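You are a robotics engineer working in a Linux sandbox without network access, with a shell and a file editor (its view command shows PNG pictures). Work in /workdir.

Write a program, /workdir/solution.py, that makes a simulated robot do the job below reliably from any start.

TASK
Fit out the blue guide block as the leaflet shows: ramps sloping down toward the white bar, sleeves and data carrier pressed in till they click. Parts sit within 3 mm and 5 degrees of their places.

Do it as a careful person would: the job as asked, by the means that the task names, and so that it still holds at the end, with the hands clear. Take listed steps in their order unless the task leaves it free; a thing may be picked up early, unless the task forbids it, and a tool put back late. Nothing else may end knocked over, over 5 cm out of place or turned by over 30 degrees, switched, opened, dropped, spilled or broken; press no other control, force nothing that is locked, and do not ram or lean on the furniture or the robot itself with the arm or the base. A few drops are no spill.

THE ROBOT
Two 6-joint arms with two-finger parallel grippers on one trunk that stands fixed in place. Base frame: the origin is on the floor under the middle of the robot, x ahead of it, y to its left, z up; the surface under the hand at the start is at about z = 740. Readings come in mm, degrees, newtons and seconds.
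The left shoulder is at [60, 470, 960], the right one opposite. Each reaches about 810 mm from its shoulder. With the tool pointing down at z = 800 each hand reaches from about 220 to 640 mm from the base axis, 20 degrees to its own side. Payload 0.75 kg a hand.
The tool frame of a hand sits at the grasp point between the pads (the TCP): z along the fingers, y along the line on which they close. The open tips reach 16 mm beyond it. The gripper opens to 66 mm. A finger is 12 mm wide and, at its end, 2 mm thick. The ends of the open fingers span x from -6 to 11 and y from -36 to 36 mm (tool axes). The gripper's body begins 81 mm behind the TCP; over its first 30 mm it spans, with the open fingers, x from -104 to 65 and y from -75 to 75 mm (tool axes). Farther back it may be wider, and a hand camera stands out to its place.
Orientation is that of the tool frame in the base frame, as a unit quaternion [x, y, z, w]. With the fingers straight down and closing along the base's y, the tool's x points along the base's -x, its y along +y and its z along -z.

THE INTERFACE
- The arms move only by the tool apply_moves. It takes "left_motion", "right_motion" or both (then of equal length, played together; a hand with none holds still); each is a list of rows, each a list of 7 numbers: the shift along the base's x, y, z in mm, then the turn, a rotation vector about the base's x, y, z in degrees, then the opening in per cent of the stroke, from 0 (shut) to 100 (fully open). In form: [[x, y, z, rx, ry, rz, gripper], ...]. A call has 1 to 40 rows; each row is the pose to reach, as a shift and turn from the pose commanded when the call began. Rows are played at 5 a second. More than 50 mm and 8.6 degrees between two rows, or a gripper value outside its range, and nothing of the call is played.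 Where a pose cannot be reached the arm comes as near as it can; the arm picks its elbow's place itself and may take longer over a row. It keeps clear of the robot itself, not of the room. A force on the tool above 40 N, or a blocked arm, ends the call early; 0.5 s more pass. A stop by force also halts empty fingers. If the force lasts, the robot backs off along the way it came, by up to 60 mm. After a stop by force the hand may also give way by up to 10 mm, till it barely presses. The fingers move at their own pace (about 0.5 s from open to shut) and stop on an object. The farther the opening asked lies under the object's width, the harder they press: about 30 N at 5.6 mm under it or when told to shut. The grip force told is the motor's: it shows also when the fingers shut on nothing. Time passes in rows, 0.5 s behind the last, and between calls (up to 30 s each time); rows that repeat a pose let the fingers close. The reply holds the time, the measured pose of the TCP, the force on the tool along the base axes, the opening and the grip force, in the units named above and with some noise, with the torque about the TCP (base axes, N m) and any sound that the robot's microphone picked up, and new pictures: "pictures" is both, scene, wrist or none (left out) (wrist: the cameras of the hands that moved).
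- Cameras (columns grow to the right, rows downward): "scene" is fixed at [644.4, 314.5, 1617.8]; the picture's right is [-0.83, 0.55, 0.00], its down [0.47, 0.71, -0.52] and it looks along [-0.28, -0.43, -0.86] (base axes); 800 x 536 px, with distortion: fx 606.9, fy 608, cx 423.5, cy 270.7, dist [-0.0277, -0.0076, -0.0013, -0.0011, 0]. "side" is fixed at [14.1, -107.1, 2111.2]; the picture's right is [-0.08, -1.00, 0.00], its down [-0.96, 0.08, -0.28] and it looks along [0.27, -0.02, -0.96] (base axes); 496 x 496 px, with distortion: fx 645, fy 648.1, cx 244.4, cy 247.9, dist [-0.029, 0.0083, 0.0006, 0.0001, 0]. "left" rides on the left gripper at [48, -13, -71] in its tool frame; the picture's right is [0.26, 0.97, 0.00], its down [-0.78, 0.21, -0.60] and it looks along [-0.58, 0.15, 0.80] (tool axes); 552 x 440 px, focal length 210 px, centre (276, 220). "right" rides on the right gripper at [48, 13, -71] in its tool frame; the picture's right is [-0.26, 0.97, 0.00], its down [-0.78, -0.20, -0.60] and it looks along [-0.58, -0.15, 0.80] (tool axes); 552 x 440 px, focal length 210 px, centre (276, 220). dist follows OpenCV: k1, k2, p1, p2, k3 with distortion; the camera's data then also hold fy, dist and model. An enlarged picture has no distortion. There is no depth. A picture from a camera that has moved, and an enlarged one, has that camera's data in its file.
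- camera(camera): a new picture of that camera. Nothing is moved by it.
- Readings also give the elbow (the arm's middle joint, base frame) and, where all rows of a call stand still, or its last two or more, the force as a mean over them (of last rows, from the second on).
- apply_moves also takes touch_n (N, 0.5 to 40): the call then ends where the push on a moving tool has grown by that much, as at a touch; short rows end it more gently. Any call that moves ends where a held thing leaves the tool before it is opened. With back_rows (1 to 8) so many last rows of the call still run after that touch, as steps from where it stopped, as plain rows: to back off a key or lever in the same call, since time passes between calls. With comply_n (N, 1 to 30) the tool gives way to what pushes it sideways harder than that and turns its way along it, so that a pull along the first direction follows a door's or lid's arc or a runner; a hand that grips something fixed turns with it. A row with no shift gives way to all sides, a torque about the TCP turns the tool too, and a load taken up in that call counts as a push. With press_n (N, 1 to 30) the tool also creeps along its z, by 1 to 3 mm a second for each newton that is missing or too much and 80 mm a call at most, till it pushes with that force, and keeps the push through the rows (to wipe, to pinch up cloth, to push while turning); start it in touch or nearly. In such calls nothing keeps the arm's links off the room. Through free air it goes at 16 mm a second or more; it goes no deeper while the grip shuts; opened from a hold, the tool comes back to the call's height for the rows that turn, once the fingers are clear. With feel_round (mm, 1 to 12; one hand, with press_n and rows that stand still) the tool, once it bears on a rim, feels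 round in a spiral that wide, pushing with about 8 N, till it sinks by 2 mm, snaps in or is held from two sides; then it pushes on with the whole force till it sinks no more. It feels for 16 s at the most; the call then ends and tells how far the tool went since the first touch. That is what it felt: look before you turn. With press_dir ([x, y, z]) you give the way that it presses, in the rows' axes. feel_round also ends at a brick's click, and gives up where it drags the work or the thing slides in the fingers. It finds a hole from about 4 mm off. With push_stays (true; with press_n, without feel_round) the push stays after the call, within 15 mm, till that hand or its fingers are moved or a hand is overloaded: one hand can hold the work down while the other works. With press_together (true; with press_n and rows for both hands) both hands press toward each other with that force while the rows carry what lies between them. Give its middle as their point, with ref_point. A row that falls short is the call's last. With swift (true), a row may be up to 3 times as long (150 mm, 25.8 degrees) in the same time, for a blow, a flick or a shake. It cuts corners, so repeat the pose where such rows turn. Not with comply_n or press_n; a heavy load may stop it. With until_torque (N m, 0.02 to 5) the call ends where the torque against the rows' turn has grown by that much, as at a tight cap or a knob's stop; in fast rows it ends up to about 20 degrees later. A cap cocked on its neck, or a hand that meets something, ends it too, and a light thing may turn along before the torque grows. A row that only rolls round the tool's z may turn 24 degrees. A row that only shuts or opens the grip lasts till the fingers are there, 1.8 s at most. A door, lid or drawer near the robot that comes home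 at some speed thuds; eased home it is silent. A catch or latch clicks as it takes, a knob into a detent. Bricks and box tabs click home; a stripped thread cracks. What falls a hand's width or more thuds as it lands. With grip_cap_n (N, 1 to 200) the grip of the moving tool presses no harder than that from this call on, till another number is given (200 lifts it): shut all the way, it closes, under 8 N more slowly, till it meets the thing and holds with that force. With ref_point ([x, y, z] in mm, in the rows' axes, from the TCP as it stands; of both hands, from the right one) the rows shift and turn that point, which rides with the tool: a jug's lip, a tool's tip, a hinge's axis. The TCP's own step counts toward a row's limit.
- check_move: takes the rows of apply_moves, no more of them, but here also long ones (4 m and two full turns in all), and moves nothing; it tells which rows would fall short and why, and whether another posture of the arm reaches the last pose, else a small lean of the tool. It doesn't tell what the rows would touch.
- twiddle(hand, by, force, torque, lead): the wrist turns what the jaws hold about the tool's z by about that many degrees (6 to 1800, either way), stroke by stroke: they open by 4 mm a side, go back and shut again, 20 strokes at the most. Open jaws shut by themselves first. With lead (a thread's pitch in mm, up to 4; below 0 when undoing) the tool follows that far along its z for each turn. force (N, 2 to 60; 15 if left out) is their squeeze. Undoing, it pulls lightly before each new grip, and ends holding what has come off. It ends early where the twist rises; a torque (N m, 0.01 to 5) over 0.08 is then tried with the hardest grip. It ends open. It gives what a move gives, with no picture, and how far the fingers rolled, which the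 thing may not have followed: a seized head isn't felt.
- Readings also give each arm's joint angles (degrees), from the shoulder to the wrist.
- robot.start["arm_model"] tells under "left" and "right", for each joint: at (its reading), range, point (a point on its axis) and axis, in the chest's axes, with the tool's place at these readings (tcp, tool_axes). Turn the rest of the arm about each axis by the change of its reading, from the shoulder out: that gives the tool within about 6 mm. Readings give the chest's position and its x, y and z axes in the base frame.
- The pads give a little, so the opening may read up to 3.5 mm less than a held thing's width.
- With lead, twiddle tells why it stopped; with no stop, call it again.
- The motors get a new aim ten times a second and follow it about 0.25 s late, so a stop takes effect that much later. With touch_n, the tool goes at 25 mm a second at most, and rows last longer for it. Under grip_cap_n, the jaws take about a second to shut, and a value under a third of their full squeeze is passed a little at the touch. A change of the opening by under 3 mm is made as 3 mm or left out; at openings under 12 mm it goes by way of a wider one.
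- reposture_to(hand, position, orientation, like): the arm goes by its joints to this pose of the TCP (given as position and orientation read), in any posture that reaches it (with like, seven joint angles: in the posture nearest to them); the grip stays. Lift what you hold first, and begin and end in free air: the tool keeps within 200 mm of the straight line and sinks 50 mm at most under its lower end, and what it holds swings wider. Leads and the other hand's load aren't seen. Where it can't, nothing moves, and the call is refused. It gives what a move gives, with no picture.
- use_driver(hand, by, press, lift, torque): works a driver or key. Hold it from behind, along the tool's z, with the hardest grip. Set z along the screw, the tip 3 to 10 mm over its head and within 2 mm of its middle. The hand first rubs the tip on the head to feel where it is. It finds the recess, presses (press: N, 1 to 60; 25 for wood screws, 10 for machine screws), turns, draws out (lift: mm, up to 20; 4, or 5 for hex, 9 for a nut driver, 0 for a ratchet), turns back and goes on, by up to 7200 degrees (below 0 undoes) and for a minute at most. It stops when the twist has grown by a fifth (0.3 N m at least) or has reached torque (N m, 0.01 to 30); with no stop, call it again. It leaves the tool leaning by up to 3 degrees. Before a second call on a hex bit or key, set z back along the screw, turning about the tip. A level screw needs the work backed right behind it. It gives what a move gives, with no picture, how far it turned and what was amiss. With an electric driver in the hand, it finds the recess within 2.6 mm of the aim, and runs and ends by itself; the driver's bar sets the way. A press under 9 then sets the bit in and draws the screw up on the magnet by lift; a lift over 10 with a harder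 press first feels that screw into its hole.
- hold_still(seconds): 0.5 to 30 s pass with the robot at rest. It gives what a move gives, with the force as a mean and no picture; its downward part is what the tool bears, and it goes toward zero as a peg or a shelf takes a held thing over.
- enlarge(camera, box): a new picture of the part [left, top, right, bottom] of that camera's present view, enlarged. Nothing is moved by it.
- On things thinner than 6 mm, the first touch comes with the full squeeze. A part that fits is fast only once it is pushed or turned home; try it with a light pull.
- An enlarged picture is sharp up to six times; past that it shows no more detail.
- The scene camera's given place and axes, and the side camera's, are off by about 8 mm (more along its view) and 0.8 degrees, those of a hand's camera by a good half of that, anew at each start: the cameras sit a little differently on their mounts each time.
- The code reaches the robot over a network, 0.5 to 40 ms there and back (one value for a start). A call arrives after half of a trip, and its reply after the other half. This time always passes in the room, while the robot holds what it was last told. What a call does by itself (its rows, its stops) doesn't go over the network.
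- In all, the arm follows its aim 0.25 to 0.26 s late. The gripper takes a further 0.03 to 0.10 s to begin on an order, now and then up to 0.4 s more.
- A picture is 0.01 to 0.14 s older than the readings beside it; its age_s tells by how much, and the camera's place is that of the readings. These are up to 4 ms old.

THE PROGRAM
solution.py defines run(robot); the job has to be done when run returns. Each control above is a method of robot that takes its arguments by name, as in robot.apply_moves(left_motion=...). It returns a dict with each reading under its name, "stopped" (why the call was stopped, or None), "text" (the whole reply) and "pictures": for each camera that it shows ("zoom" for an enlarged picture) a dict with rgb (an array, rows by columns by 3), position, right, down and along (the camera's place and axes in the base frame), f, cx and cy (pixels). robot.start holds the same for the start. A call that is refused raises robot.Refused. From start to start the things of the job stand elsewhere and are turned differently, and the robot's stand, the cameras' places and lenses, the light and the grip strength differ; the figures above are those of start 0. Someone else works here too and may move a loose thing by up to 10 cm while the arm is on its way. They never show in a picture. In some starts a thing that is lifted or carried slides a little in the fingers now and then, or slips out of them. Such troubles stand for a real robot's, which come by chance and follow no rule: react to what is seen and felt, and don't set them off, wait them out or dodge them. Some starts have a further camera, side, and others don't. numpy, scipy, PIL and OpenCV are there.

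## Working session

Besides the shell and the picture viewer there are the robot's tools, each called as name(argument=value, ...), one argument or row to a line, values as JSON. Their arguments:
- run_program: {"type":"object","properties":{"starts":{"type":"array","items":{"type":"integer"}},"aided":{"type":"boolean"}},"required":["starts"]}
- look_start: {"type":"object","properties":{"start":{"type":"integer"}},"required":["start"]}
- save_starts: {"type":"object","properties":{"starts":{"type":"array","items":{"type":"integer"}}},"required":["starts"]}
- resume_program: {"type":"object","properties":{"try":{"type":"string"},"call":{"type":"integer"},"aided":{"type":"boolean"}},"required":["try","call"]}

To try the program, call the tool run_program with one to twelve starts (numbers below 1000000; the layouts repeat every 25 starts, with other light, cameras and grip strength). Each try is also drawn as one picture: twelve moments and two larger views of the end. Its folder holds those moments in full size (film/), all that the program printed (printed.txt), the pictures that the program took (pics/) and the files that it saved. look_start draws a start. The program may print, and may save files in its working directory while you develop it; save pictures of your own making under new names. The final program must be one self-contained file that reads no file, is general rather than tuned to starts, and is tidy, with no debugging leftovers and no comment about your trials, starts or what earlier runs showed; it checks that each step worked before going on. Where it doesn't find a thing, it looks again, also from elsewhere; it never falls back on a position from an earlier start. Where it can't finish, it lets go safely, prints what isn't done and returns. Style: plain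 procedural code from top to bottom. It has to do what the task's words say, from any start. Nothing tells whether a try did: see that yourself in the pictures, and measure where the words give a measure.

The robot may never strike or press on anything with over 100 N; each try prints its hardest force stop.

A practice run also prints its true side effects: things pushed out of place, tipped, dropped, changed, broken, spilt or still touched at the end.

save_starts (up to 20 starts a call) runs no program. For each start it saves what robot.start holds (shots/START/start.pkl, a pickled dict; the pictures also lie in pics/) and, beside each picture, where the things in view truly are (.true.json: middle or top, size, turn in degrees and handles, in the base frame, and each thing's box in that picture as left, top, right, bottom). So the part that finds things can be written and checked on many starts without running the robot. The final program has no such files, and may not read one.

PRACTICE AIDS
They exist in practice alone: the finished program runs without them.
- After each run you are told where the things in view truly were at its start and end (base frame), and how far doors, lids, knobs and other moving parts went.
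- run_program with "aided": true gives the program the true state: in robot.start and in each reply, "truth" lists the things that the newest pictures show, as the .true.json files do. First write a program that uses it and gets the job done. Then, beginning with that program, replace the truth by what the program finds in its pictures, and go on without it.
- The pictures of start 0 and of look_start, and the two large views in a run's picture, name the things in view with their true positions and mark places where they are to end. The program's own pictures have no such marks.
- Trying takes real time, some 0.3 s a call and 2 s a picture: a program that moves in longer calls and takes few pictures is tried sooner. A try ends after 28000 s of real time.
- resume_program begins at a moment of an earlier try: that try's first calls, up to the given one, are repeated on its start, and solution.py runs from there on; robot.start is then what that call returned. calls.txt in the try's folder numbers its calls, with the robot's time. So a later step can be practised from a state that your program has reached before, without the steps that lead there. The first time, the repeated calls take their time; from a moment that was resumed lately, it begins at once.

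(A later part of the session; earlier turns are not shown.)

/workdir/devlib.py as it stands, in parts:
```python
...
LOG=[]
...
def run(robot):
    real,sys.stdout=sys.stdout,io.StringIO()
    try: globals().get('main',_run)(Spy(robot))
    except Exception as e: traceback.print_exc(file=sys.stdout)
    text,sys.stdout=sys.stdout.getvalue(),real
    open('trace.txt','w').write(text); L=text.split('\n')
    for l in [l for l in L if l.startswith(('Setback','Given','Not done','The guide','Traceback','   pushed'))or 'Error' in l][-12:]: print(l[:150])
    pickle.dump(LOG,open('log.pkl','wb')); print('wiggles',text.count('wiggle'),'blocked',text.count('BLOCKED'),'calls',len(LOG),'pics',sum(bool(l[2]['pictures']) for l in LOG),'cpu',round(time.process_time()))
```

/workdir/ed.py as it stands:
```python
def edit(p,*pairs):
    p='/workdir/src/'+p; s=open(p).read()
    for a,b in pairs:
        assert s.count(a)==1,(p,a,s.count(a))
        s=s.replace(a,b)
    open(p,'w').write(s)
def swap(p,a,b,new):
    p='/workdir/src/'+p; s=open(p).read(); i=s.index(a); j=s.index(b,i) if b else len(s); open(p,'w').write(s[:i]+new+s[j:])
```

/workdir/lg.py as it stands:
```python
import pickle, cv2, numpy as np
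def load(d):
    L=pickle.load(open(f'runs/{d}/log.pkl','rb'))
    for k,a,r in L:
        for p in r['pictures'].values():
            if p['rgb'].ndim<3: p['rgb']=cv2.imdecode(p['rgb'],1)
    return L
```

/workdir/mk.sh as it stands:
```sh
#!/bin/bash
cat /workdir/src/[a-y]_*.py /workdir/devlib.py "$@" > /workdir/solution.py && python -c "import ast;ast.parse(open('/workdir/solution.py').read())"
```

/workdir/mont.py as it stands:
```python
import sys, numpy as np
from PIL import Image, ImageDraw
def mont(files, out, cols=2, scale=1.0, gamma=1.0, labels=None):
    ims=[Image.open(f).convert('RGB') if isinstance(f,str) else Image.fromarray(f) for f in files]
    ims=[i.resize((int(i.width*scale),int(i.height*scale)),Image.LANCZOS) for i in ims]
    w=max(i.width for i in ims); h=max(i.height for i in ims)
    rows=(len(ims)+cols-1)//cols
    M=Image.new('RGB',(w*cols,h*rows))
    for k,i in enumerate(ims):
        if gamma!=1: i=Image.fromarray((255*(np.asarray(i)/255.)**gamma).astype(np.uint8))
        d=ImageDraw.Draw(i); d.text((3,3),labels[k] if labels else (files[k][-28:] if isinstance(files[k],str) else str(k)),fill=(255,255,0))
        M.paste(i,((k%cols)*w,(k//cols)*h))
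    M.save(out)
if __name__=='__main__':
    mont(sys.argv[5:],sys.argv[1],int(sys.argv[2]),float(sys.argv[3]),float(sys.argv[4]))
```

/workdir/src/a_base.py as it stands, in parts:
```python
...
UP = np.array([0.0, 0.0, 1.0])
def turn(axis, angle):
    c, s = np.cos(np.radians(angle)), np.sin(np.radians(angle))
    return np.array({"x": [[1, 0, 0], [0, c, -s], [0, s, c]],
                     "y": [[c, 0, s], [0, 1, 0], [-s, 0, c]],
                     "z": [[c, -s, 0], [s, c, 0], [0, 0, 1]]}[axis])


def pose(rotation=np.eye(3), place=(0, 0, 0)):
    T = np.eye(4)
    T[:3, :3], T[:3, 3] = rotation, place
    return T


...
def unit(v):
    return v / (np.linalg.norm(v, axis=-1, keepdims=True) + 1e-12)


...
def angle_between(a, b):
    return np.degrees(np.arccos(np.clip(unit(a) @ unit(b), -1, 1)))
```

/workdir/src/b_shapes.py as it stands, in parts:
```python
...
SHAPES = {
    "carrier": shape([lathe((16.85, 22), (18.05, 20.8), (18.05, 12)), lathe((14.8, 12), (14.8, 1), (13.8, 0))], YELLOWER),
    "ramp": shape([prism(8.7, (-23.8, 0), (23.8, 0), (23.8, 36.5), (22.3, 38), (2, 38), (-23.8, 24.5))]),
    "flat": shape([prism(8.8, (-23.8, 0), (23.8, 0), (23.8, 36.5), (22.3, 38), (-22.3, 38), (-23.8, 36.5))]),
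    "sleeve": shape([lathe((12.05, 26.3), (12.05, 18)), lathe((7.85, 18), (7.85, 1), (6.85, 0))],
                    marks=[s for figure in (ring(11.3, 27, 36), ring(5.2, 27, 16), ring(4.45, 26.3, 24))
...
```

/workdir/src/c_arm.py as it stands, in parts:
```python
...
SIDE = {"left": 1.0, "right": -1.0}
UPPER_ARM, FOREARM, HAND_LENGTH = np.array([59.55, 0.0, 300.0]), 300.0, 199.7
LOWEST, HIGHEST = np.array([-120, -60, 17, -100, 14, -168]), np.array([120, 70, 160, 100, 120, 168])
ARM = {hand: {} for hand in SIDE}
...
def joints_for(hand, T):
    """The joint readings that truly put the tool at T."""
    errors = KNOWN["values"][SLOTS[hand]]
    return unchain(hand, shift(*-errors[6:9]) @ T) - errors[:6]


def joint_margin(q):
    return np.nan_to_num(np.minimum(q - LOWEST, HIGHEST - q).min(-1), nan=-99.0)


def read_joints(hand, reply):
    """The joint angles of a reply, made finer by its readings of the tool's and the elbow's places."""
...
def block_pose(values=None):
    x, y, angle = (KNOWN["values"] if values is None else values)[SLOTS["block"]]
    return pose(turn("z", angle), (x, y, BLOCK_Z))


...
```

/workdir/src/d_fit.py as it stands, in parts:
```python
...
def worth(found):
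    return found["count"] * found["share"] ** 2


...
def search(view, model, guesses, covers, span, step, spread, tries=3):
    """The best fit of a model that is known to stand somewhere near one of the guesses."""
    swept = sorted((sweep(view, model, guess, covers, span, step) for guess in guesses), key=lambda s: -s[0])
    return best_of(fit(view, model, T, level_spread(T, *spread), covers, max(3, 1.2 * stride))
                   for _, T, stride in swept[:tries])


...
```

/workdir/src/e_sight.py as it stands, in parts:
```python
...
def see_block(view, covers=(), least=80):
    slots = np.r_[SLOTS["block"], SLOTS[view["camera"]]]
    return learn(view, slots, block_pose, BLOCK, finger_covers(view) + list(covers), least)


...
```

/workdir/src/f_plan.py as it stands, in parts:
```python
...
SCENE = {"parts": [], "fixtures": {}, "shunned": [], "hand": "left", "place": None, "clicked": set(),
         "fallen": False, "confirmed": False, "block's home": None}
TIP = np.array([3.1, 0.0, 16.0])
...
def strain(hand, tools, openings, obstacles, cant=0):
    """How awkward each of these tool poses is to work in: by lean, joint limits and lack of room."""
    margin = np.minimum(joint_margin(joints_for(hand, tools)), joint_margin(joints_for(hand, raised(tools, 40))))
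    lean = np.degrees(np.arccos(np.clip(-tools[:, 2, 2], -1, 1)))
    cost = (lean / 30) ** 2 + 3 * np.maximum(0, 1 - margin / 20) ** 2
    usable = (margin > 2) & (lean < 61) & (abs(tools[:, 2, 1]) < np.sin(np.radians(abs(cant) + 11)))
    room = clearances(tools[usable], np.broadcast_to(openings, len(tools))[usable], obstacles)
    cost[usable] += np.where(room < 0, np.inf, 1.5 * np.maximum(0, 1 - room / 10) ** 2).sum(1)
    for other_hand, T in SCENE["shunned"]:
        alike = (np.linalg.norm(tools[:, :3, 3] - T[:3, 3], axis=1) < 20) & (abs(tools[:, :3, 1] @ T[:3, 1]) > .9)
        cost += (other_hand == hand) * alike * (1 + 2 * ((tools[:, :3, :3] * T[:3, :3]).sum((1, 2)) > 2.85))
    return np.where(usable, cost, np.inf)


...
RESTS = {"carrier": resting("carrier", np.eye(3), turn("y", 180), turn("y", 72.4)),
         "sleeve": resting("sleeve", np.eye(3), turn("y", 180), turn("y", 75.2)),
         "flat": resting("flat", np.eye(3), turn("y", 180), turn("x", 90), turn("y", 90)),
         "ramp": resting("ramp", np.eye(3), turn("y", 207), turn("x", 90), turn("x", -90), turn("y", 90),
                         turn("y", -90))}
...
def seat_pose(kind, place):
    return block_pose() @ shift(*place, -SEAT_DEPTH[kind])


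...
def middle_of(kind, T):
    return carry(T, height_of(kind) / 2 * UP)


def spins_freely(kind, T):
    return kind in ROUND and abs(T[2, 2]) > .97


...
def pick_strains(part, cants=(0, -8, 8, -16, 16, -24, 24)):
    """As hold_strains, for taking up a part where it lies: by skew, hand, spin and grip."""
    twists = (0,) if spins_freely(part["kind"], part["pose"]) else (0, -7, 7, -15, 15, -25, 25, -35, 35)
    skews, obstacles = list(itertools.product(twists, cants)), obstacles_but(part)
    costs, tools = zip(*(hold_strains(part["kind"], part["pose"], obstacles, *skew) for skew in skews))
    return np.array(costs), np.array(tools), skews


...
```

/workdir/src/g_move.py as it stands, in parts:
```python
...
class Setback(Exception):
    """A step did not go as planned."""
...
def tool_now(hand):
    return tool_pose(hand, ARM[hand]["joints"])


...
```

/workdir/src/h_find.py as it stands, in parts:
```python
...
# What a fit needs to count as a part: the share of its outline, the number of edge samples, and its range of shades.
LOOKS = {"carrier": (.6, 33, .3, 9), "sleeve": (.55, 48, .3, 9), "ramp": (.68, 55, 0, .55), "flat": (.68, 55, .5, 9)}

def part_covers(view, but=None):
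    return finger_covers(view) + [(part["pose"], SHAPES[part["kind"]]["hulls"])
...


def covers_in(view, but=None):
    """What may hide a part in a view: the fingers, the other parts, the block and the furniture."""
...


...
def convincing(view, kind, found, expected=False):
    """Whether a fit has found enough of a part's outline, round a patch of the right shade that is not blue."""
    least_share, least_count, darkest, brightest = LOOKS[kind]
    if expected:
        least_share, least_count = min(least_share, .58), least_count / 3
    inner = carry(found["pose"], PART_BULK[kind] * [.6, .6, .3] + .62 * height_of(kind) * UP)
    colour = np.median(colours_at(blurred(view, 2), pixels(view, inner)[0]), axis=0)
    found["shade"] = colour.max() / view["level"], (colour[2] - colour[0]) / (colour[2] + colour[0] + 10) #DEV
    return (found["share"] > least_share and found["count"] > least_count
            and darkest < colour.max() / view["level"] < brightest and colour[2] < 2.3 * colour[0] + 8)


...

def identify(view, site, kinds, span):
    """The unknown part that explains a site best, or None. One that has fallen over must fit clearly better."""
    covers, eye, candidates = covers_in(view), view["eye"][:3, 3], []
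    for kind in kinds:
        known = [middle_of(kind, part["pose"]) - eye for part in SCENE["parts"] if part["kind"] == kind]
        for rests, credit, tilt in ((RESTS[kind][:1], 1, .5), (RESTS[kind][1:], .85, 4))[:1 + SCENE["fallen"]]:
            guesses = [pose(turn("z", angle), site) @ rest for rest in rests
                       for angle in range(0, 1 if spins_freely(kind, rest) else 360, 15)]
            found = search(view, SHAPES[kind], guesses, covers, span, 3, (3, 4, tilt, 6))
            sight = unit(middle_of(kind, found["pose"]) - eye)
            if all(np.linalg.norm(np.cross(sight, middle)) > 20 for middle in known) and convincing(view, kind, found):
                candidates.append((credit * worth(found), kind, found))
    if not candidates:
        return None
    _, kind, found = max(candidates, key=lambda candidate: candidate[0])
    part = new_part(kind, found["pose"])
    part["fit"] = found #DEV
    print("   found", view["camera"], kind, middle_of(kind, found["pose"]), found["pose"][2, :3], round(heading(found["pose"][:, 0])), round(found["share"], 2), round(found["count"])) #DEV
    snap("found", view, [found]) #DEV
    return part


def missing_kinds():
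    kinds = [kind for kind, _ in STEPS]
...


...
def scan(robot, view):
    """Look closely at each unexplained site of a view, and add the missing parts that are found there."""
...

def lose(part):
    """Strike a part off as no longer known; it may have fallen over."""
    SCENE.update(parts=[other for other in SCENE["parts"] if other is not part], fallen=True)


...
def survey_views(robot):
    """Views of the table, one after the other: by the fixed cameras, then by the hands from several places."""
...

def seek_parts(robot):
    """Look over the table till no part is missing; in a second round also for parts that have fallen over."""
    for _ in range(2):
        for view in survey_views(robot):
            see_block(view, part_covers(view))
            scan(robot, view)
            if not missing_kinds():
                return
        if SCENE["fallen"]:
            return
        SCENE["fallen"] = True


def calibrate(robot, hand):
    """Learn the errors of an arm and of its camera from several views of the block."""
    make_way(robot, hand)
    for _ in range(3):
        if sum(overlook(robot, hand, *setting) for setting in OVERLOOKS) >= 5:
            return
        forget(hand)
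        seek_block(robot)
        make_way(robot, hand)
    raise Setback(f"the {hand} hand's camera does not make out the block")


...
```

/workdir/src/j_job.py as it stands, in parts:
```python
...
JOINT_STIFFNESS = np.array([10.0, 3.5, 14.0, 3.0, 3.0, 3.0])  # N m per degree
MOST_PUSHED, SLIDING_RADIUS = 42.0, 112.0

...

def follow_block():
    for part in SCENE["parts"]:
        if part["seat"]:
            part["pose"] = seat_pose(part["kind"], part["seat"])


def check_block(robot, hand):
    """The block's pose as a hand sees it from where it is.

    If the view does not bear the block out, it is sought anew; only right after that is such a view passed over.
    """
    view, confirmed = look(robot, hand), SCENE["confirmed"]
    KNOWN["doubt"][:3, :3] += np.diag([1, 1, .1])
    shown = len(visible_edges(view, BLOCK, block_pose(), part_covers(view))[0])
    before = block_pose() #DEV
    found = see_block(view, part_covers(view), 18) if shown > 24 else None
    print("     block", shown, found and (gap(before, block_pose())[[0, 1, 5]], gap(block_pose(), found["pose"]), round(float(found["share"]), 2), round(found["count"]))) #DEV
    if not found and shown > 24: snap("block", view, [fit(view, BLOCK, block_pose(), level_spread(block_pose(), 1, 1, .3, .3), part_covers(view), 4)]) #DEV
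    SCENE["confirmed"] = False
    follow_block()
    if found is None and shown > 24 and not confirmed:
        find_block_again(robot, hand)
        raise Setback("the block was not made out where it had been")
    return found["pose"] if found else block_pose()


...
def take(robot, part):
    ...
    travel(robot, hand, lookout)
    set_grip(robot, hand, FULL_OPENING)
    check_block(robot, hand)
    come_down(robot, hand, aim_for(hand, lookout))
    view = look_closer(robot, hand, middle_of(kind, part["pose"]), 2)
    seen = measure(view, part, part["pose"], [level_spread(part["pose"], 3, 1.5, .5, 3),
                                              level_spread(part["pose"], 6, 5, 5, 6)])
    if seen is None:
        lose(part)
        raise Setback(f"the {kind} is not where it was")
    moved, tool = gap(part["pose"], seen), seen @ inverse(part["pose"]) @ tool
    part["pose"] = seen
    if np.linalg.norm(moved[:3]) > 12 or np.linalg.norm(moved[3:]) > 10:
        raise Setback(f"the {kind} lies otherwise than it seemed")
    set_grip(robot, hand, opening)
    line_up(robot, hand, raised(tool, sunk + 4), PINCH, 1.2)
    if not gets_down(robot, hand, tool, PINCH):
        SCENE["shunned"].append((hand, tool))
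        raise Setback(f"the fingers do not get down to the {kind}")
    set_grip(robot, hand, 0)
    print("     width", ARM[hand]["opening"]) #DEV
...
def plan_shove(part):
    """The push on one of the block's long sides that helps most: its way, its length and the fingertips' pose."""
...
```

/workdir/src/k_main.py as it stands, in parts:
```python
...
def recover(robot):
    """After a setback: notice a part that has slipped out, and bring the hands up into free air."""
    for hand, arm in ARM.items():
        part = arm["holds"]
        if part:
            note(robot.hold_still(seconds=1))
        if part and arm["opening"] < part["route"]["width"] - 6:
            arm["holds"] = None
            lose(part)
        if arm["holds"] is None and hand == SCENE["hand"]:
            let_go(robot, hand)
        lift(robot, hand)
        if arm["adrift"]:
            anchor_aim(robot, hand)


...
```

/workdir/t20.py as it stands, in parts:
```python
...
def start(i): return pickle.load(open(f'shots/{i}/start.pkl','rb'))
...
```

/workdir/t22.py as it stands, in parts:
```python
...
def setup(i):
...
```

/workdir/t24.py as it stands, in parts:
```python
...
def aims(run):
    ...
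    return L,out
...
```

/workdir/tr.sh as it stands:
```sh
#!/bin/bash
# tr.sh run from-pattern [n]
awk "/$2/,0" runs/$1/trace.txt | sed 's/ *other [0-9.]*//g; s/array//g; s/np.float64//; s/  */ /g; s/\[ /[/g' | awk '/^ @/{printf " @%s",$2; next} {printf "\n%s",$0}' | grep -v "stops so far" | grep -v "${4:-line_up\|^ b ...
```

```bash
cd /workdir; export OMP_NUM_THREADS=1; python - <<'E'
from ed import *
edit('f_plan.py',('''"fallen": False, "confirmed"''','''"fallen": False, "disproved": [], "confirmed"'''))
edit('h_find.py',('"sleeve": (.55, 48, .3, 9)','"sleeve": (.55, 70, .3, 9)'))
swap('h_find.py','def identify','    if not candidates','''def is_news(view, kind, T):
    """Whether a part seen at T is neither one that is known, nor one that a closer look has disproved."""
    eye, middle = view["eye"][:3, 3], middle_of(kind, T)
    known = [middle_of(kind, part["pose"]) for part in SCENE["parts"] if part["kind"] == kind]
    return (all(np.linalg.norm(np.cross(unit(middle - eye), other - eye)) > 20 for other in known)
            and not any(np.linalg.norm(middle_of(kind, other) - middle) < 8 and other[:3, 2] @ T[:3, 2] > .96
                        for other in SCENE["disproved"]))


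def identify(view, site, kinds, span):
    """The unknown part that explains a site best, or None. One that has fallen over must fit clearly better."""
    covers, candidates = covers_in(view), []
    for kind in kinds:
        for fallen in (False, True)[:1 + SCENE["fallen"]]:
            guesses = [pose(turn("z", angle), site) @ rest for rest in (RESTS[kind][1:] if fallen else RESTS[kind][:1])
                       for angle in range(0, 1 if spins_freely(kind, rest) else 360, 15)]
            found = search(view, SHAPES[kind], guesses, covers, span, 3, (3, 4, 5 if fallen else .5, 6), 3 + 3 * fallen)
            if found["share"] > .7 * fallen and is_news(view, kind, found["pose"]) and convincing(view, kind, found):
                candidates.append((worth(found) * (.85 if fallen else 1), kind, found))
''')
swap('h_find.py','def seek_parts','def calibrate','''def seek_parts(robot):
    """Look over the table till no part is missing; in a second round for parts in any pose and place."""
    for _ in range(2):
        for view in survey_views(robot):
            see_block(view, part_covers(view))
            follow_block()
            scan(robot, view)
            if not missing_kinds():
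                return
        SCENE.update(fallen=True, disproved=[])


''')
swap('j_job.py','def follow_block','def check_block','')
edit('h_find.py',('''def lose(part):''','''def follow_block():
    for part in SCENE["parts"]:
        if part["seat"]:
            part["pose"] = seat_pose(part["kind"], part["seat"])


def lose(part):'''))
edit('j_job.py',('''        lose(part)
        raise Setback(f"the {kind} is not where it was")''','''        lose(part)
        SCENE["disproved"].append(part["pose"])
        raise Setback(f"the {kind} is not where it was")'''))
E
./mk.sh; cat > t56.py <<'E'
from t22 import *
for i,X in ((3,(559,-127)),(9,(615,-85)),(11,(547,35)),(12,(535,19))):
    setup(i); SCENE["block's home"]=block_pose()
    for h in SIDE: ARM[h]['joints']=np.array([-20*SIDE[h],30,70,0,70,0])
    p=min(SCENE['parts'],key=lambda p:np.linalg.norm(p['pose'][:2,3]-X)); p['route']={'pick':pick_strains(p)[0].min()}; t0=time.time()
    s=plan_shove(p); print(i,p['route'],s and (s[:4],angle_between(s[4][:3,2],-UP)),round(time.time()-t0,1))
E
python t56.py
```

```text
   room -1 0 12 2.1 96
   room -1 0 20 1.8 96
3 {'pick': np.float64(7.39901093024768)} ((array([-1., -0., -0.]), 20, array([420., -58., -90.]), 'right'), np.float64(20.000000000314888)) 4.3
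   room -1 0 12 3.3 93
   room -1 0 20 3.0 93
9 {'pick': np.float64(33.7956300350638)} ((array([-0.95, -0.33, -0.  ]), 20, array([396.09, -85.51, -71.  ]), 'right'), np.float64(15.000000000427717)) 4.4
   room -1 -120 20 4.8 96
   room -1 -120 28 4.2 96
11 {'pick': np.float64(9.175280017930909)} ((array([-1., -0., -0.]), 28, array([ 396.96, -120.  ,  -82.86]), 'left'), np.float64(25.00000000024577)) 4.6
   room -1 0 28 4.3 93
   room -1 0 36 3.8 93
12 {'pick': np.float64(7.362071003260041)} ((array([-0.99,  0.1 , -0.  ]), 36, array([ 350.2 , -132.24,  -96.  ]), 'right'), np.float64(5.000000001309936)) 4.2
```

run_program(
  starts=[36,28,37,2,4,5],
)

```text
start 36: the program ran to its end; ended at 609 s after 382 calls; force stops 0; side effects: none; picture: runs/017_start36/film.png
truly, at the start (base frame, mm): guide block middle [410.0, -120.0, 782.0], turned -90.0 degrees; ramp shoe middle [395.0, 118.0, 759.0], turned -85.0 degrees; ramp shoe middle [418.0, 185.0, 759.0], turned -58.0 degrees; flat shoe middle [547.0, 35.0, 759.0], turned 41.0 degrees; flat shoe middle [307.0, 127.0, 759.0], turned -162.0 degrees; bolt sleeve middle [536.0, -327.0, 753.0], turned 91.0 degrees; bolt sleeve middle [285.0, -278.0, 753.0], turned -23.0 degrees; bolt sleeve middle [230.0, -74.0, 753.0], turned -65.0 degrees; bolt sleeve middle [512.0, -560.0, 753.0], turned 109.0 degrees; data carrier middle [534.0, -382.0, 751.0], turned -158.0 degrees
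truly, at the end (base frame, mm): guide block middle [388.0, -127.0, 782.0], turned -85.0 degrees; ramp shoe middle [351.0, -52.0, 824.0], turned -85.0 degrees; ramp shoe middle [414.0, -47.0, 824.0], turned -86.0 degrees; flat shoe middle [426.0, -202.0, 824.0], turned 94.0 degrees; flat shoe middle [363.0, -207.0, 824.0], turned 95.0 degrees; bolt sleeve middle [308.0, 27.0, 821.0], turned 155.0 degrees; bolt sleeve middle [469.0, -281.0, 821.0], turned -39.0 degrees; bolt sleeve middle [333.0, -292.0, 821.0], turned -104.0 degrees; bolt sleeve middle [443.0, 38.0, 821.0], turned 143.0 degrees; data carrier middle [388.0, -127.0, 824.0], turned -127.0 degrees; green hose plug middle [280.0, 605.0, 747.0], turned 90.0 degrees; blue hose plug middle [235.0, 605.0, 747.0], turned 90.0 degrees
   pushed [  8.86 -23.6    4.46] [-10.58  -8.84  -2.69]
The guide block is fitted out.
wiggles 1 blocked 0 calls 383 pics 96 cpu 50

start 28: the program ran to its end; ended at 710 s after 429 calls; force stops 1, the hardest at 40 N; side effects: none; picture: runs/017_start28/film.png
truly, at the start (base frame, mm): guide block middle [440.0, -58.0, 782.0], turned -90.0 degrees; ramp shoe middle [495.0, 399.0, 759.0], turned -59.0 degrees; ramp shoe middle [541.0, 242.0, 759.0], turned -63.0 degrees; flat shoe middle [471.0, 227.0, 759.0], turned -157.0 degrees; flat shoe middle [531.0, 295.0, 759.0], turned -5.0 degrees; bolt sleeve middle [559.0, -127.0, 753.0], turned 15.0 degrees; bolt sleeve middle [447.0, -436.0, 753.0], turned 53.0 degrees; bolt sleeve middle [609.0, -255.0, 753.0], turned -152.0 degrees; bolt sleeve middle [369.0, -371.0, 753.0], turned 109.0 degrees; data carrier middle [309.0, -325.0, 751.0], turned 39.0 degrees; leaflet middle [763.0, -151.0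, 873.0], turned -83.0 degrees
truly, at the end (base frame, mm): guide block middle [421.0, -58.0, 782.0], turned -95.0 degrees; ramp shoe middle [395.0, 22.0, 824.0], turned -95.0 degrees; ramp shoe middle [459.0, 17.0, 824.0], turned -95.0 degrees; flat shoe middle [383.0, -133.0, 824.0], turned 85.0 degrees; flat shoe middle [447.0, -138.0, 824.0], turned 85.0 degrees; bolt sleeve middle [475.0, -223.0, 821.0], turned 140.0 degrees; bolt sleeve middle [366.0, 107.0, 821.0], turned 48.0 degrees; bolt sleeve middle [340.0, -212.0, 821.0], turned 113.0 degrees; bolt sleeve middle [502.0, 96.0, 821.0], turned 153.0 degrees; data carrier middle [421.0, -58.0, 824.0], turned -7.0 degrees; blue hose plug middle [285.0, 655.0, 747.0], turned 90.0 degrees; green hose plug middle [330.0, 655.0, 747.0], turned 90.0 degrees; red hose plug middle [375.0, 655.0, 747.0], turned 90.0 degrees; yellow hose plug middle [420.0, 655.0, 747.0], turned 90.0 degrees
Setback: the fingers do not get down to the sleeve
Setback: the right arm was stopped: stopped in row 2 (right hand): the force on the tool passed its limit at 40 N (the readings are from after the sto
   pushed [  0.52 -20.55  -4.66] [-7.52 -0.51  2.48]
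The guide block is fitted out.
wiggles 3 blocked 0 calls 430 pics 97 cpu 52

start 37: the program ran to its end; ended at 623 s after 391 calls; force stops 0; side effects: none; picture: runs/017_start37/film.png
truly, at the start (base frame, mm): guide block middle [386.0, -136.0, 782.0], turned -96.0 degrees; ramp shoe middle [410.0, 165.0, 759.0], turned -116.0 degrees; ramp shoe middle [459.0, 151.0, 759.0], turned -78.0 degrees; flat shoe middle [535.0, 19.0, 759.0], turned 20.0 degrees; flat shoe middle [561.0, 124.0, 759.0], turned -89.0 degrees; bolt sleeve middle [353.0, -431.0, 753.0], turned -114.0 degrees; bolt sleeve middle [524.0, -192.0, 753.0], turned -54.0 degrees; bolt sleeve middle [599.0, -305.0, 753.0], turned -167.0 degrees; bolt sleeve middle [293.0, -441.0, 753.0], turned 72.0 degrees; data carrier middle [606.0, -479.0, 751.0], turned 10.0 degrees; leaflet middle [729.0, -40.0, 873.0], turned -100.0 degrees
truly, at the end (base frame, mm): guide block middle [347.0, -135.0, 782.0], turned -98.0 degrees; ramp shoe middle [390.0, -62.0, 824.0], turned -98.0 degrees; ramp shoe middle [327.0, -53.0, 824.0], turned -98.0 degrees; flat shoe middle [368.0, -217.0, 824.0], turned -98.0 degrees; flat shoe middle [305.0, -207.0, 824.0], turned -98.0 degrees; bolt sleeve middle [258.0, -284.0, 821.0], turned -82.0 degrees; bolt sleeve middle [302.0, 33.0, 821.0], turned -23.0 degrees; bolt sleeve middle [437.0, 14.0, 821.0], turned -125.0 degrees; bolt sleeve middle [392.0, -303.0, 821.0], turned 92.0 degrees; data carrier middle [347.0, -135.0, 824.0], turned 53.0 degrees; yellow hose plug middle [370.0, 605.0, 747.0], turned 90.0 degrees
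   pushed [  4.17 -39.44  -2.48] [-3.84 -3.8  -2.48]
The guide block is fitted out.
wiggles 3 blocked 0 calls 392 pics 94 cpu 51

start 2: the program ran to its end; ended at 748 s after 432 calls; force stops 0; side effects: none; picture: runs/017_start2/film.png
truly, at the start (base frame, mm): guide block middle [478.0, -102.0, 782.0], turned -89.0 degrees; ramp shoe middle [579.0, 141.0, 759.0], turned -9.0 degrees; ramp shoe middle [401.0, 217.0, 759.0], turned -57.0 degrees; flat shoe middle [564.0, 272.0, 759.0], turned -42.0 degrees; flat shoe middle [502.0, 333.0, 759.0], turned 156.0 degrees; bolt sleeve middle [659.0, -336.0, 753.0], turned 65.0 degrees; bolt sleeve middle [587.0, -370.0, 753.0], turned 177.0 degrees; bolt sleeve middle [366.0, -336.0, 753.0], turned -148.0 degrees; bolt sleeve middle [566.0, -468.0, 753.0], turned 99.0 degrees; data carrier middle [303.0, -322.0, 751.0], turned -18.0 degrees
truly, at the end (base frame, mm): guide block middle [478.0, -102.0, 782.0], turned -89.0 degrees; ramp shoe middle [445.0, -24.0, 824.0], turned -89.0 degrees; ramp shoe middle [509.0, -23.0, 824.0], turned -90.0 degrees; flat shoe middle [511.0, -180.0, 824.0], turned -89.0 degrees; flat shoe middle [447.0, -180.0, 824.0], turned -89.0 degrees; bolt sleeve middle [548.0, -261.0, 821.0], turned 77.0 degrees; bolt sleeve middle [412.0, -263.0, 821.0], turned -159.0 degrees; bolt sleeve middle [544.0, 59.0, 821.0], turned -65.0 degrees; bolt sleeve middle [408.0, 57.0, 821.0], turned 153.0 degrees; data carrier middle [478.0, -102.0, 824.0], turned -4.0 degrees; blue hose plug middle [285.0, 655.0, 747.0], turned 90.0 degrees; green hose plug middle [330.0, 655.0, 747.0], turned 90.0 degrees; red hose plug middle [375.0, 655.0, 747.0], turned 90.0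 degrees; yellow hose plug middle [420.0, 655.0, 747.0], turned 90.0 degrees
The guide block is fitted out.
wiggles 9 blocked 1 calls 433 pics 97 cpu 45

start 4: the program ran to its end; ended at 669 s after 423 calls; force stops 0; side effects: none; picture: runs/017_start4/film.png
truly, at the start (base frame, mm): guide block middle [376.0, -104.0, 782.0], turned -82.0 degrees; ramp shoe middle [332.0, 281.0, 759.0], turned -10.0 degrees; ramp shoe middle [443.0, 153.0, 759.0], turned -97.0 degrees; flat shoe middle [549.0, 204.0, 759.0], turned -95.0 degrees; flat shoe middle [556.0, 111.0, 759.0], turned -137.0 degrees; bolt sleeve middle [325.0, -363.0, 753.0], turned 88.0 degrees; bolt sleeve middle [519.0, -466.0, 753.0], turned 157.0 degrees; bolt sleeve middle [329.0, -409.0, 753.0], turned -166.0 degrees; bolt sleeve middle [535.0, -262.0, 753.0], turned -2.0 degrees; data carrier middle [544.0, -128.0, 751.0], turned 10.0 degrees; leaflet middle [692.0, -195.0, 873.0], turned -92.0 degrees
truly, at the end (base frame, mm): guide block middle [376.0, -104.0, 782.0], turned -82.0 degrees; ramp shoe middle [396.0, -23.0, 824.0], turned -82.0 degrees; ramp shoe middle [333.0, -32.0, 824.0], turned -82.0 degrees; flat shoe middle [356.0, -186.0, 824.0], turned -82.0 degrees; flat shoe middle [419.0, -177.0, 824.0], turned -82.0 degrees; bolt sleeve middle [466.0, -253.0, 821.0], turned 104.0 degrees; bolt sleeve middle [420.0, 64.0, 821.0], turned -35.0 degrees; bolt sleeve middle [332.0, -273.0, 821.0], turned -149.0 degrees; bolt sleeve middle [285.0, 44.0, 821.0], turned 34.0 degrees; data carrier middle [376.0, -104.0, 824.0], turned 17.0 degrees; green hose plug middle [280.0, 605.0, 747.0], turned 90.0 degrees; red hose plug middle [325.0, 605.0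, 747.0], turned 90.0 degrees; blue hose plug middle [235.0, 605.0, 747.0], turned 90.0 degrees; yellow hose plug middle [370.0, 605.0, 747.0], turned 90.0 degrees
Setback: the sleeve cannot be put in as it is held
The guide block is fitted out.
wiggles 1 blocked 0 calls 424 pics 107 cpu 51

start 5: the program ran to its end; ended at 641 s after 420 calls; force stops 0; side effects: none; picture: runs/017_start5/film.png
truly, at the start (base frame, mm): guide block middle [435.0, -97.0, 782.0], turned -72.0 degrees; ramp shoe middle [335.0, 420.0, 759.0], turned 46.0 degrees; ramp shoe middle [435.0, 246.0, 759.0], turned -98.0 degrees; flat shoe middle [431.0, 167.0, 759.0], turned 119.0 degrees; flat shoe middle [386.0, 254.0, 759.0], turned -75.0 degrees; bolt sleeve middle [696.0, -367.0, 753.0], turned -176.0 degrees; bolt sleeve middle [607.0, -381.0, 753.0], turned -24.0 degrees; bolt sleeve middle [394.0, -402.0, 753.0], turned 29.0 degrees; bolt sleeve middle [330.0, -354.0, 753.0], turned 156.0 degrees; data carrier middle [536.0, -493.0, 751.0], turned 43.0 degrees
truly, at the end (base frame, mm): guide block middle [435.0, -97.0, 782.0], turned -72.0 degrees; ramp shoe middle [441.0, -13.0, 824.0], turned -72.0 degrees; ramp shoe middle [380.0, -33.0, 824.0], turned -72.0 degrees; flat shoe middle [490.0, -162.0, 824.0], turned 108.0 degrees; flat shoe middle [429.0, -181.0, 824.0], turned -72.0 degrees; bolt sleeve middle [549.0, -228.0, 821.0], turned -79.0 degrees; bolt sleeve middle [420.0, -270.0, 821.0], turned -6.0 degrees; bolt sleeve middle [321.0, 34.0, 821.0], turned 27.0 degrees; bolt sleeve middle [450.0, 76.0, 821.0], turned 137.0 degrees; data carrier middle [435.0, -97.0, 824.0], turned 91.0 degrees; blue hose plug middle [285.0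, 655.0, 747.0], turned 90.0 degrees; green hose plug middle [330.0, 655.0, 747.0], turned 90.0 degrees
The guide block is fitted out.
wiggles 4 blocked 0 calls 421 pics 121 cpu 55
```

```bash
cd /workdir; ./tr.sh 017_start28 "STEP sleeve .160, 68" 32 "line_up\|^ push" 170; echo; grep -n -B14 -A8 "cannot be put" runs/017_start4/trace.txt | grep -v line_up | sed 's/array//g; s/  */ /g' | cut -c1-150
```

```text
STEP sleeve (160, 68) 356
 take right 4.4 3.9 [550.12 -129.49 739.36] tilt 0 cam -0.0 24.0 (0, 0) [34.84 67.98 30.54 0.55 79.79 -141.67]
 block 258 (([-0.63, 0.24, -0.14]), ([-0.39, -0.02, 0.34, -0.04, 0.08, -0.04]), 0.94, 244)
 measure sleeve [2.13 1.54 0.91 0.13 0.13 -0.13] 0.85 141 [0.8 0.04] True @360
 sink -15.9 [-2.61 -2.72 -14.18] [-16.1 -12. 8.1]
 sink -14.2 [-4.78 -4.46 -7.26] [-7.6 -5.9 10.8]
Setback: the fingers do not get down to the sleeve
 # 366 apply_moves stopped in row 2 (right hand): the force on the tool passed its limit at 40 N (the readings are from after the stop); the commanded pose is now the mea
Setback: the right arm was stopped: stopped in row 2 (right hand): the force on the tool passed its limit at 40 N (the readings are from after the stop); the commanded po
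 take right 10.4 9.8 [552.26 -127.95 740.25] tilt 8 cam 0.01 24.0 (0, -8) [32.09 64.15 38.43 7.76 71.57 33.89]
 room -1 0 12 5.0 93
 room -1 120 20 4.9 93
 room -1 120 28 4.2 93
 slide right 28 4 5 [31.81 46.04 62.89 0.6 64.08 3.23]
 sink -17.7 [0.48 0.05 -0.14] [4.3 2.7 6.3]
 slid [23.13 6.27 3.21] [25.7 10.1 5. ]
 slid [30.59 7.11 3.31] [25.6 8.7 5.3]
 take right 1.7 0.7 [552.26 -127.95 740.25] tilt 15 cam 0.26 24.0 (0, 0) [30.48 56.72 54.54 13.82 57.82 128.36]
 block 193 (([0.02, 0.19, -0.08]), ([-0.12, 0. , 0.15, -0.01, 0.03, -0.01]), 0.94, 187)
 measure sleeve [-0.67 -0.27 -0.01 -0.15 0.2 0.02] 0.71 100 [0.81 0.05] True @388
 sink -14.8 [1.06 -0.46 -0.75] [2. 0.7 4.1]
 width 22.8
 put 0 [160. 68. -12.5]
 measure sleeve [0.28 -0.08 -0.28 -0.13 -0.01 0. ] 0.83 111 [0.5 0.01] True @398
 block 48 (([-0.35, -0.03, -0.04]), ([-0.08, 0.02, 0.19, 0. , 0.01, -0.01]), 0.94, 46)
 sink -10.0 [0.07 0.32 -0.6 ] [4.1 2.7 3.7]
 sink -6.1 [-0.06 0.22 0.29] [4.4 1.9 5.3]
 block 47 (([-0.04, -0.09, 0.03]), ([-0.02, -0.04, 0.01, -0.01, 0. , 0.01]), 0.95, 46)
 measure sleeve [0.21 0.13 1.62 0.38 0.22 -0. ] 0.89 125 [0.51 0. ] True @408
 press right 0.24 0 [30.95 32.21 83.52 0.61 62.27 3.23]
 sink -4.0 [1.13 0.89 0.31] [0.7 -0.2 4.7]

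248- push 14 [ 0.25 -0.02 -0.26] [ 0.3 -1.4 24.1]
249- # 355 apply_moves None ['heard: snap']
250- push 20 [ 0.22 -0.21 -1.03] [-6.3 -4.4 24.1]
251-STEP sleeve (160, 68) 358
252- take right 0.8 0.1 [ 320.52 -358.3 738.24] tilt 7 cam 0.13 24.0 (0, 0) [ 29.41 18.2 131.47 -13.35 34.39 -43.01]
253- block 444 (([ 0.07, 0.43, -0. ]), ([ 0.04, 0.17, -0.01, -0.01, 0. , -0.02]), 0.95, 415)
254- measure sleeve [ 1.63 -3.6 1.5 0.14 -0.04 -0.01] 0.66 94 [0.63 0.06] True
255- @ 362 sleeve
257- sink -16.0 [0.24 0.47 0.47] [0. 1.1 6.2]
258- width 22.6
259- put 0 [160. 68. -12.5]
260- measure sleeve [ 0.05 -0.4 0.78 -0. -0.07 -0. ] 0.79 118 [0.27 0.06] False
261- @ 370 sleeve
262:Setback: the sleeve cannot be put in as it is held
263- found right sleeve [ 321.78 -356.07 752.99] [-0. 0. 1.] 0 0.63 90
264- @ 379 found
265- take right 0.8 0.2 [ 321.78 -356.03 739.49] tilt 0 cam -0.0 24.0 (0, 0) [ 25.5 15.82 134.82 -3.21 28.37 -85.24]
266- block 287 (([ 0.02, -1.02, -0.31]), ([ 0.11, 0.07, 0.26, 0.15, -0.06, 0.02]), 0.86, 287)
267- measure sleeve [ 0.72 -0.01 0.48 0.27 -0.18 -0.3 ] 0.76 126 [1.04 0.06] True
268- @ 384 sleeve
```

```bash
cd /workdir; grep -h -B7 -A3 "wiggle 1.5" runs/017_start{2,5,37}/trace.txt | grep -v "@\|line_up" | sed 's/array//g; s/  */ /g; s/\[ /[/g' | cut -c1-120 | head -90
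```

```text
 measure ramp [0.93 -0.06 -1.69 -0.23 -0.28 -0.22] 0.83 64 [0.22 0.08] True
 block 149 (([0.28, 0.36, -0.07]), ([-0.19, -0.02, -0.03, -0.03, 0.09, -0. ]), 0.88, 132)
 sink -11.7 [-1.45 1.6 -5.75] [4.9 -4.8 12.3]
 wiggle 1.5 [-0.3 -0.72 3.91] [1.3 -2.3 2. ]
 sink -2.1 [-0.16 -0.08 -0.21] [7.4 -8.7 2.7]
 block 231 (([-0.3 , 0.03, -0. ]), ([-0.11, -0.03, -0.18, -0.01, 0.02, 0. ]), 0.93, 215)
 measure ramp [0.08 -0.07 0.49 -0.14 0.05 0.03] 0.92 49 [0.29 0.08] True
--
 sink -10.1 [-0.52 -0.65 -4.92] [1.9 -0.4 8.8]
 wiggle 1.5 [-0.1 -0.23 -1.39] [3.3 2.7 3.6]
 sink -7.4 [0.13 -0.28 -2.19] [5. 3.4 4.9]
 block 416 (([0.09, -0.1 , 0.07]), ([-0.03, 0.17, -0.14, 0.06, 0.02, 0.01]), 0.87, 365)
 measure ramp [-0. -0.01 -0.02 -0.09 -0.11 -0.13] 0.92 65 [0.33 0.04] True
--
 put 0 [78. 32. -15.]
 measure flat [-1.06 -0.24 -0.19 -0.61 -0.06 -0.97] 0.97 63 [0.91 0. ] True
 block 94 (([-0.1 , -0.83, 0.02]), ([0.13, 0.05, -0.49, 0.08, -0.05, 0.01]), 0.93, 89)
 sink -10.2 [-0.77 -0.11 -4.21] [6.4 0.1 13.3]
 wiggle 1.5 [0.41 0.82 -0.4 ] [-1.7 -2.8 2.3]
 sink -8.4 [-0.14 0.23 -1.58] [2.7 0.7 4.7]
 block 134 (([0.44, -0.05, -0.04]), ([0.15, 0.07, -0.47, 0.03, -0.03, -0. ]), 0.95, 130)
 measure flat [-0.11 0.01 -0.59 -0.06 -0.17 -0.08] 0.97 63 [1.16 0. ] True
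--
 measure sleeve [0.24 0.13 0.38 -0.25 0.19 -0. ] 0.84 111 [0.51 0.07] True
 block 187 (([-1.45, 0.46, 0.14]), ([-0.5 , 0.27, 0.02, 0.02, 0.09, 0.05]), 0.91, 178)
 sink -11.6 [-1.6 -2.53 -6.85] [11.8 15. 13.7]
 wiggle 1.5 [-0.12 0.15 0.34] [3.1 3.8 2.3]
 sink -5.2 [-0.06 0.08 -3.84] [4. 4. 6.2]
 sink -3.8 [0.12 0.06 -1.65] [2.2 1.5 6.2]
 block 317 (([-0. , 0.39, 0.06]), ([-0.06, 0.08, 0.25, -0.02, 0.02, 0.02]), 0.85, 278)
--
 sink -16.4 [-2.27 -4.1 -7.73] [1.5 -0.7 10.4]
 wiggle 1.5 [-2.58 -4.49 -7.56] [15. 16.9 10.6]
 wiggle 2.5 [-2.64 -3.66 -7.8 ] [-1.5 -3.6 6.9]
 wiggle 4 [-2.81 -4.21 -7.45] [15. 18.3 10.5]
 BLOCKED
--
 sink -8.5 [-0.18 0.26 -7.06] [-16.6 -20.2 5.3]
 wiggle 1.5 [-0.87 -1.42 -5.86] [13. 15.2 8.1]
 wiggle 2.5 [1.42 0.76 3.42] [11.1 11.7 1.2]
 sink -2.1 [1.32 0.58 -0.38] [9.8 10.7 3.4]
 block 91 (([0.22, 0.68, 0.12]), ([0.08, 0.2 , 0.05, 0.03, -0.03, 0.02]), 0.96, 90)
--
 put 0 [-78. 32. -13.]
 measure ramp [-0.69 -0.27 1.24 -0.32 0.14 -0.03] 0.87 84 [0.18 -0.02] True
 block 167 (([0.17, -0.67, -0.04]), ([0.11, 0.05, 0.1 , 0.08, -0.05, -0.01]), 0.89, 152)
 sink -11.1 [-0.74 0.82 -4.29] [-5.9 5.6 8.2]
 wiggle 1.5 [-0.28 0.22 1.87] [3.3 -4. 2.9]
 sink -4.1 [-0.47 0.17 -1.97] [2.4 -4.5 3.1]
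 block 302 (([0.12, 0. , 0.02]), ([-0.04, 0.04, -0.01, 0.02, 0.03, 0. ]), 0.91, 276)
 measure ramp [-1.2 0.54 1.16 1.23 2.03 0.65] 0.9 64 [0.31 -0. ] True
--
 put 0 [78. -32. -15.]
 measure flat [-0.12 -0.02 -0.06 0.02 -0.37 0.01] 0.95 85 [0.82 -0.04] True
 block 224 (([0.27, -0.09, 0.05]), ([-0.27, 0.3 , 0.99, 0.14, 0.13, 0.01]), 0.92, 206)
 sink -11.0 [-0.2 -0.53 -3.93] [4.4 1.1 13.6]
 wiggle 1.5 [0.87 -0.11 0.23] [2.5 1.4 3.1]
 sink -7.8 [0.74 0.2 -1.29] [4.4 3.3 4.6]
 block 365 (([-0.01, 0.07, 0.09]), ([-0.1 , -0.04, -0.44, -0.03, 0.04, 0.01]), 0.92, 340)
 measure flat [-0.04 0.06 -0.25 0.18 -0.04 -0.09] 0.97 70 [1.24 -0.04] True
--
 put 0 [-160. -68. -12.5]
 measure sleeve [-0.16 0.13 0.45 -0.04 -0.15 0. ] 0.85 134 [0.61 -0.01] True
 block 277 (([-0.59, 0.07, 0. ]), ([-0.16, -0.14, 0.16, -0.08, 0.02, 0.01]), 0.79, 220)
 sink -11.5 [-0.83 -1.89 -6.86] [9.2 15.8 15.3]
 wiggle 1.5 [-0.06 0.43 -0.11] [4.9 9.6 4.7]
 sink -5.6 [-0.36 0.27 -3.14] [2.2 3.8 7.1]
 sink -3.1 [-0.02 0.42 -0.04] [-1.9 -4.5 3.6]
 block 268 (([0.32, -0.17, -0.01]), ([-0.02, -0.21, 0.02, -0.06, 0.04, -0.01]), 0.92, 251)
--
 block 105 (([-0.75, -0.1 , 0.12]), ([-0.11, -0.03, -0.25, -0.03, -0.01, 0.01]), 0.87, 92)
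 sink -11.5 [-1.4 -2.77 -7.55] [6. 6.9 10.6]
 wiggle 1.5 [0.35 0.62 1.91] [6.8 9.3 3.4]
 sink -3.6 [-0.06 0.24 -2.79] [4.2 5.7 5. ]
 sink -2.8 [-0.06 0.4 -2.02] [2.5 4. 5.5]
 block 88 (([-0.08, -0.16, -0.04]), ([0.01, -0.11, -0.15, -0.04, -0.01, -0.01]), 0.95, 85)
--
 width 34.4
 put 0 [0. 0. -8.]
 measure carrier [0.53 0.35 0.17 -0.03 0.1 -0.01] 0.86 47 [1. -0.75] True
 block 204 (([-0.16, -0.1 , 0.01]), ([-0.02, 0. , 0.22, 0.02, 0. , -0. ]), 0.88, 180)
 sink -11.1 [-0.5 -0.6 -4.56] [1.6 0.3 15.3]
 wiggle 1.5 [-0.13 -0.05 -0.55] [-3.5 -4.8 2.3]
 sink -1.6 [0.03 -0.07 -1.04] [2.8 1.3 5.2]
 block 264 (([0.04, 0.17, -0.07]), ([-0.03, 0.03, 0.05, 0. , 0.02, -0.01]), 0.91, 241)
 measure carrier [0.13 -0.11 1.37 -0.15 0.13 -0.09] 0.96 54 [1.29 -0.74] True
--
 measure ramp [-0.54 -0.08 0.82 0.01 0.21 0.09] 0.89 72 [0.21 -0.03] True
 block 154 (([0.2 , 0. , -0.24]), ([0.09, -0.21, 0.85, -0.04, -0. , -0.02]), 0.91, 141)
 sink -11.0 [-0.39 1.29 -3.65] [-11.5 11.2 4.4]
```

```bash
cd /workdir; export OMP_NUM_THREADS=1; python - <<'E'
from dv import *
L=load('017_start28')
for i in range(359,370):
    k,kw,r=L[i]
    if k=='apply_moves':
        rows=np.array(kw.get('right_motion',kw.get('left_motion'))); print(i,len(rows),rows[-1],'q',read_joints('right',r),np.array(r['right_position']),np.array(r['right_ft_force']),r['right_gripper_width'],r['clock'])
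    else: print(i,k)
print(L[366][2]['text'][:420])
print([(j['range']) for j in L[0][2]['arm_model']['right']['joints']] if 'joints' in L[0][2]['arm_model']['right'] else L[0][2]['arm_model']['right'])
E
```

```text
359 10 [  9.8    6.95 -89.12   0.01   0.    -0.09 100.  ] q [  34.94   66.14   28.96    0.39   83.89 -141.48] [ 551.7 -124.8  800.5] [9.6 6.1 3.2] 65.9 607.6
360 enlarge
361 2 [ 0.    0.    0.    0.    0.    0.   54.38] q [  34.95   66.48   29.24    0.5    83.66 -141.51] [ 550.4 -125.1  795.5] [12.8  9.1  2.1] 35.9 609.4
362 11 [  4.37   2.47 -10.28   0.66  -0.34  -0.06  54.38] q [  34.82   68.2    26.83    0.74   83.4  -141.8 ] [ 555.2 -122.6  790.3] [-15.3 -11.5   2.3] 35.9 612.2
363 7 [  0.     0.   -15.87   0.     0.     0.    54.38] q [  34.84   68.24   27.08    0.76   81.88 -141.77] [ 558.5 -119.9  788.6] [-16.1 -12.    8.1] 35.9 614.1
364 7 [  0.     0.   -14.18   0.     0.     0.    54.38] q [  34.84   68.58   27.76    0.79   80.05 -141.78] [ 560.5 -118.3  781.8] [-7.6 -5.9 10.8] 35.9 616.1
365 2 [ 0.    0.    0.    0.    0.    0.   73.87] q [  34.85   68.47   27.99    0.8    79.96 -141.78] [ 560.3 -118.3  781.6] [-12.8 -10.   10.6] 49.0 617.2
366 5 [ -9.25  -5.83 148.76   1.21  -1.62   0.11  73.87] q [  34.84   68.29   27.07    0.79   81.07 -141.78] [ 560.7 -118.2  788.3] [11.8  8.   2.6] 49.0 618.1
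367 2 [ 0.    0.    0.    0.    0.    0.   93.66] q [  34.84   68.36   27.97    0.82   80.34 -141.78] [ 559.5 -118.9  782.9] [-11.3  -8.   -0.8] 61.9 619.1
368 5 [-15.45 -10.69 120.37  -0.12   0.22   0.15  93.66] q [  34.84   59.72   25.5     0.82   93.48 -141.69] [ 544.7 -129.1  885.1] [-2.6 -1.8 -8.6] 61.9 620.6
369 reposture_to
clock: 618.1
left_position: [297.4, 453.9, 1030.1]
left_orientation: [0.088, 0.996, 0.023, 0.006]
left_ft_force: [3.2, 0.4, 3.5]
left_ft_torque: [0.03, 0.34, 0.01]
left_gripper_width: 13.4
left_grasp_force: 0.0
left_joint angles: [6.1, -23.1, 0.0, 118.8, -2.7, 83.7, -3.7]
left_elbow: [-2.9, 477.1, 1259.2]
right_position: [560.7, -118.2, 788.3]
right_orientation: [0.999, -0.031, 0.021, -0.024]
right_ft_force: [11.8, 8
{'at': [42.41, 15.09, 0.0, 84.04, 0.06, 81.52, 42.24], 'range': [[-175.0, 175.0], [-104.0, 70.0], [0.0, 0.0], [2.0, 178.0], [-175.0, 175.0], [-105.0, 126.0], [-175.0, 175.0]], 'point': [[60.0, -470.0, -48.1], [60.0, -470.0, 0.0], [60.0, -470.0, 0.0], [160.1, -378.5, 274.1], [305.9, -245.4, 242.4], [378.8, -178.8, 226.5], [377.9, -179.5, 121.8]], 'axis': [[0.0, 0.0, 1.0], [-0.6744, 0.7383, 0.0], [0.0, 0.0, 0.0], [-0.6744, 0.7383, 0.0], [0.729, 0.6659, -0.1588], [-0.6743, 0.7384, 0.001], [-0.0091, -0.007, -0.9999]], 'slides': [False, False, False, False, False, False, False], 'tcp': [377.1, -180.2, 26.8], 'tool_axes': [[-1.0, -0.0019, 0.0083], [-0.002, 1.0, -0.0069], [-0.0083, -0.007, -0.9999]]}
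```

```bash
cd /workdir; export OMP_NUM_THREADS=1; python - <<'E'
from ed import *
edit('c_arm.py',('np.array([-120, -60, 17, -100, 14, -168]), np.array([120, 70, 160, 100, 120, 168])','np.array([-120, -60, 23, -100, 14, -168]), np.array([120, 68, 160, 100, 120, 168])'))
edit('f_plan.py',('3 * np.maximum(0, 1 - margin / 20) ** 2','4 * np.maximum(0, 1 - margin / 16) ** 2'))
edit('h_find.py',('''        least_share, least_count = min(least_share, .58), least_count / 3
''','''        least_share, least_count, darkest, brightest = .56, least_count / 3, darkest / 2, 1.4 * brightest
'''))
edit('j_job.py',('42.0, 112.0','42.0, 150.0'),
('''    if np.linalg.norm(moved[:3]) > 12 or np.linalg.norm(moved[3:]) > 10:''','''    if np.linalg.norm(moved[:3]) > 12 or np.linalg.norm(moved[3:]) > 10 or joint_margin(joints_for(hand, tool)) < 1:'''))
edit('k_main.py',('''        if arm["holds"] is None and hand == SCENE["hand"]:''','''        if arm["holds"] is None and arm["grip"] == 0:'''))
E
cat > x_drop.py <<'E'

_play=play; DROP={'rng':None,'n':{}}
def play(robot,hand,aims):
    part=ARM[hand]['holds']
    if DROP['rng'] is None: DROP['rng']=np.random.default_rng(int(abs(robot.start['left_position'][0])*10))
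    rng=DROP['rng']; caller=sys._getframe(1).f_code.co_name
    if part and caller in('travel','lift') and ARM[hand]['grip']==0 and not DROP['n'].get(SCENE['place']) and rng.random()<.3:
        DROP['n'][SCENE['place']]=1; k=rng.integers(1,len(aims)+1); _play(robot,hand,aims[:k])
        print('Setback: DROP',part['kind'],(tool_now(hand)@part['held'])[:3,3].round(),len(LOG))
        ARM[hand]['grip']=100.; _play(robot,hand,[ARM[hand]['aim']]*3); ARM[hand]['grip']=0; _play(robot,hand,[ARM[hand]['aim']]*3)
        ARM[hand]['adrift']=True; raise Setback('injected')
    _play(robot,hand,aims)
E
sed -i "s/or 'Error' in l\]\[-12:\]: print(l\[:150\])/and 'injected' not in l or 'Error' in l][-22:]: print(l.replace('Setback: ','')[:90],end='; ')/" devlib.py; grep -n "injected" devlib.py | cut -c1-250; ./mk.sh x_drop.py; python t22.py 5 6 9 10 2>&1 | cut -c1-200
```

```text
38:    for l in [l for l in L if l.startswith(('Setback','Given','Not done','The guide','Traceback','   pushed'))and 'injected' not in l or 'Error' in l][-22:]: print(l.replace('Setback: ','')[:90],end='; ')
start 5 Traceback (most recent call last):
  File "/workdir/t22.py", line 24, in <module>
    out+=f"| {h} c{route['cost']:.1f} p{route['pick']:.1f} t{angle_between(route['tool'][:3,2],-UP):.0f} w{route['width']:.0f} tw{route['twist']} q{ARM[h]['joints'][1:3].round()}->{stop} {time.time()-
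                                                                                                                                  ~~~~~^^^^^^^^^
KeyError: 'twist'
```

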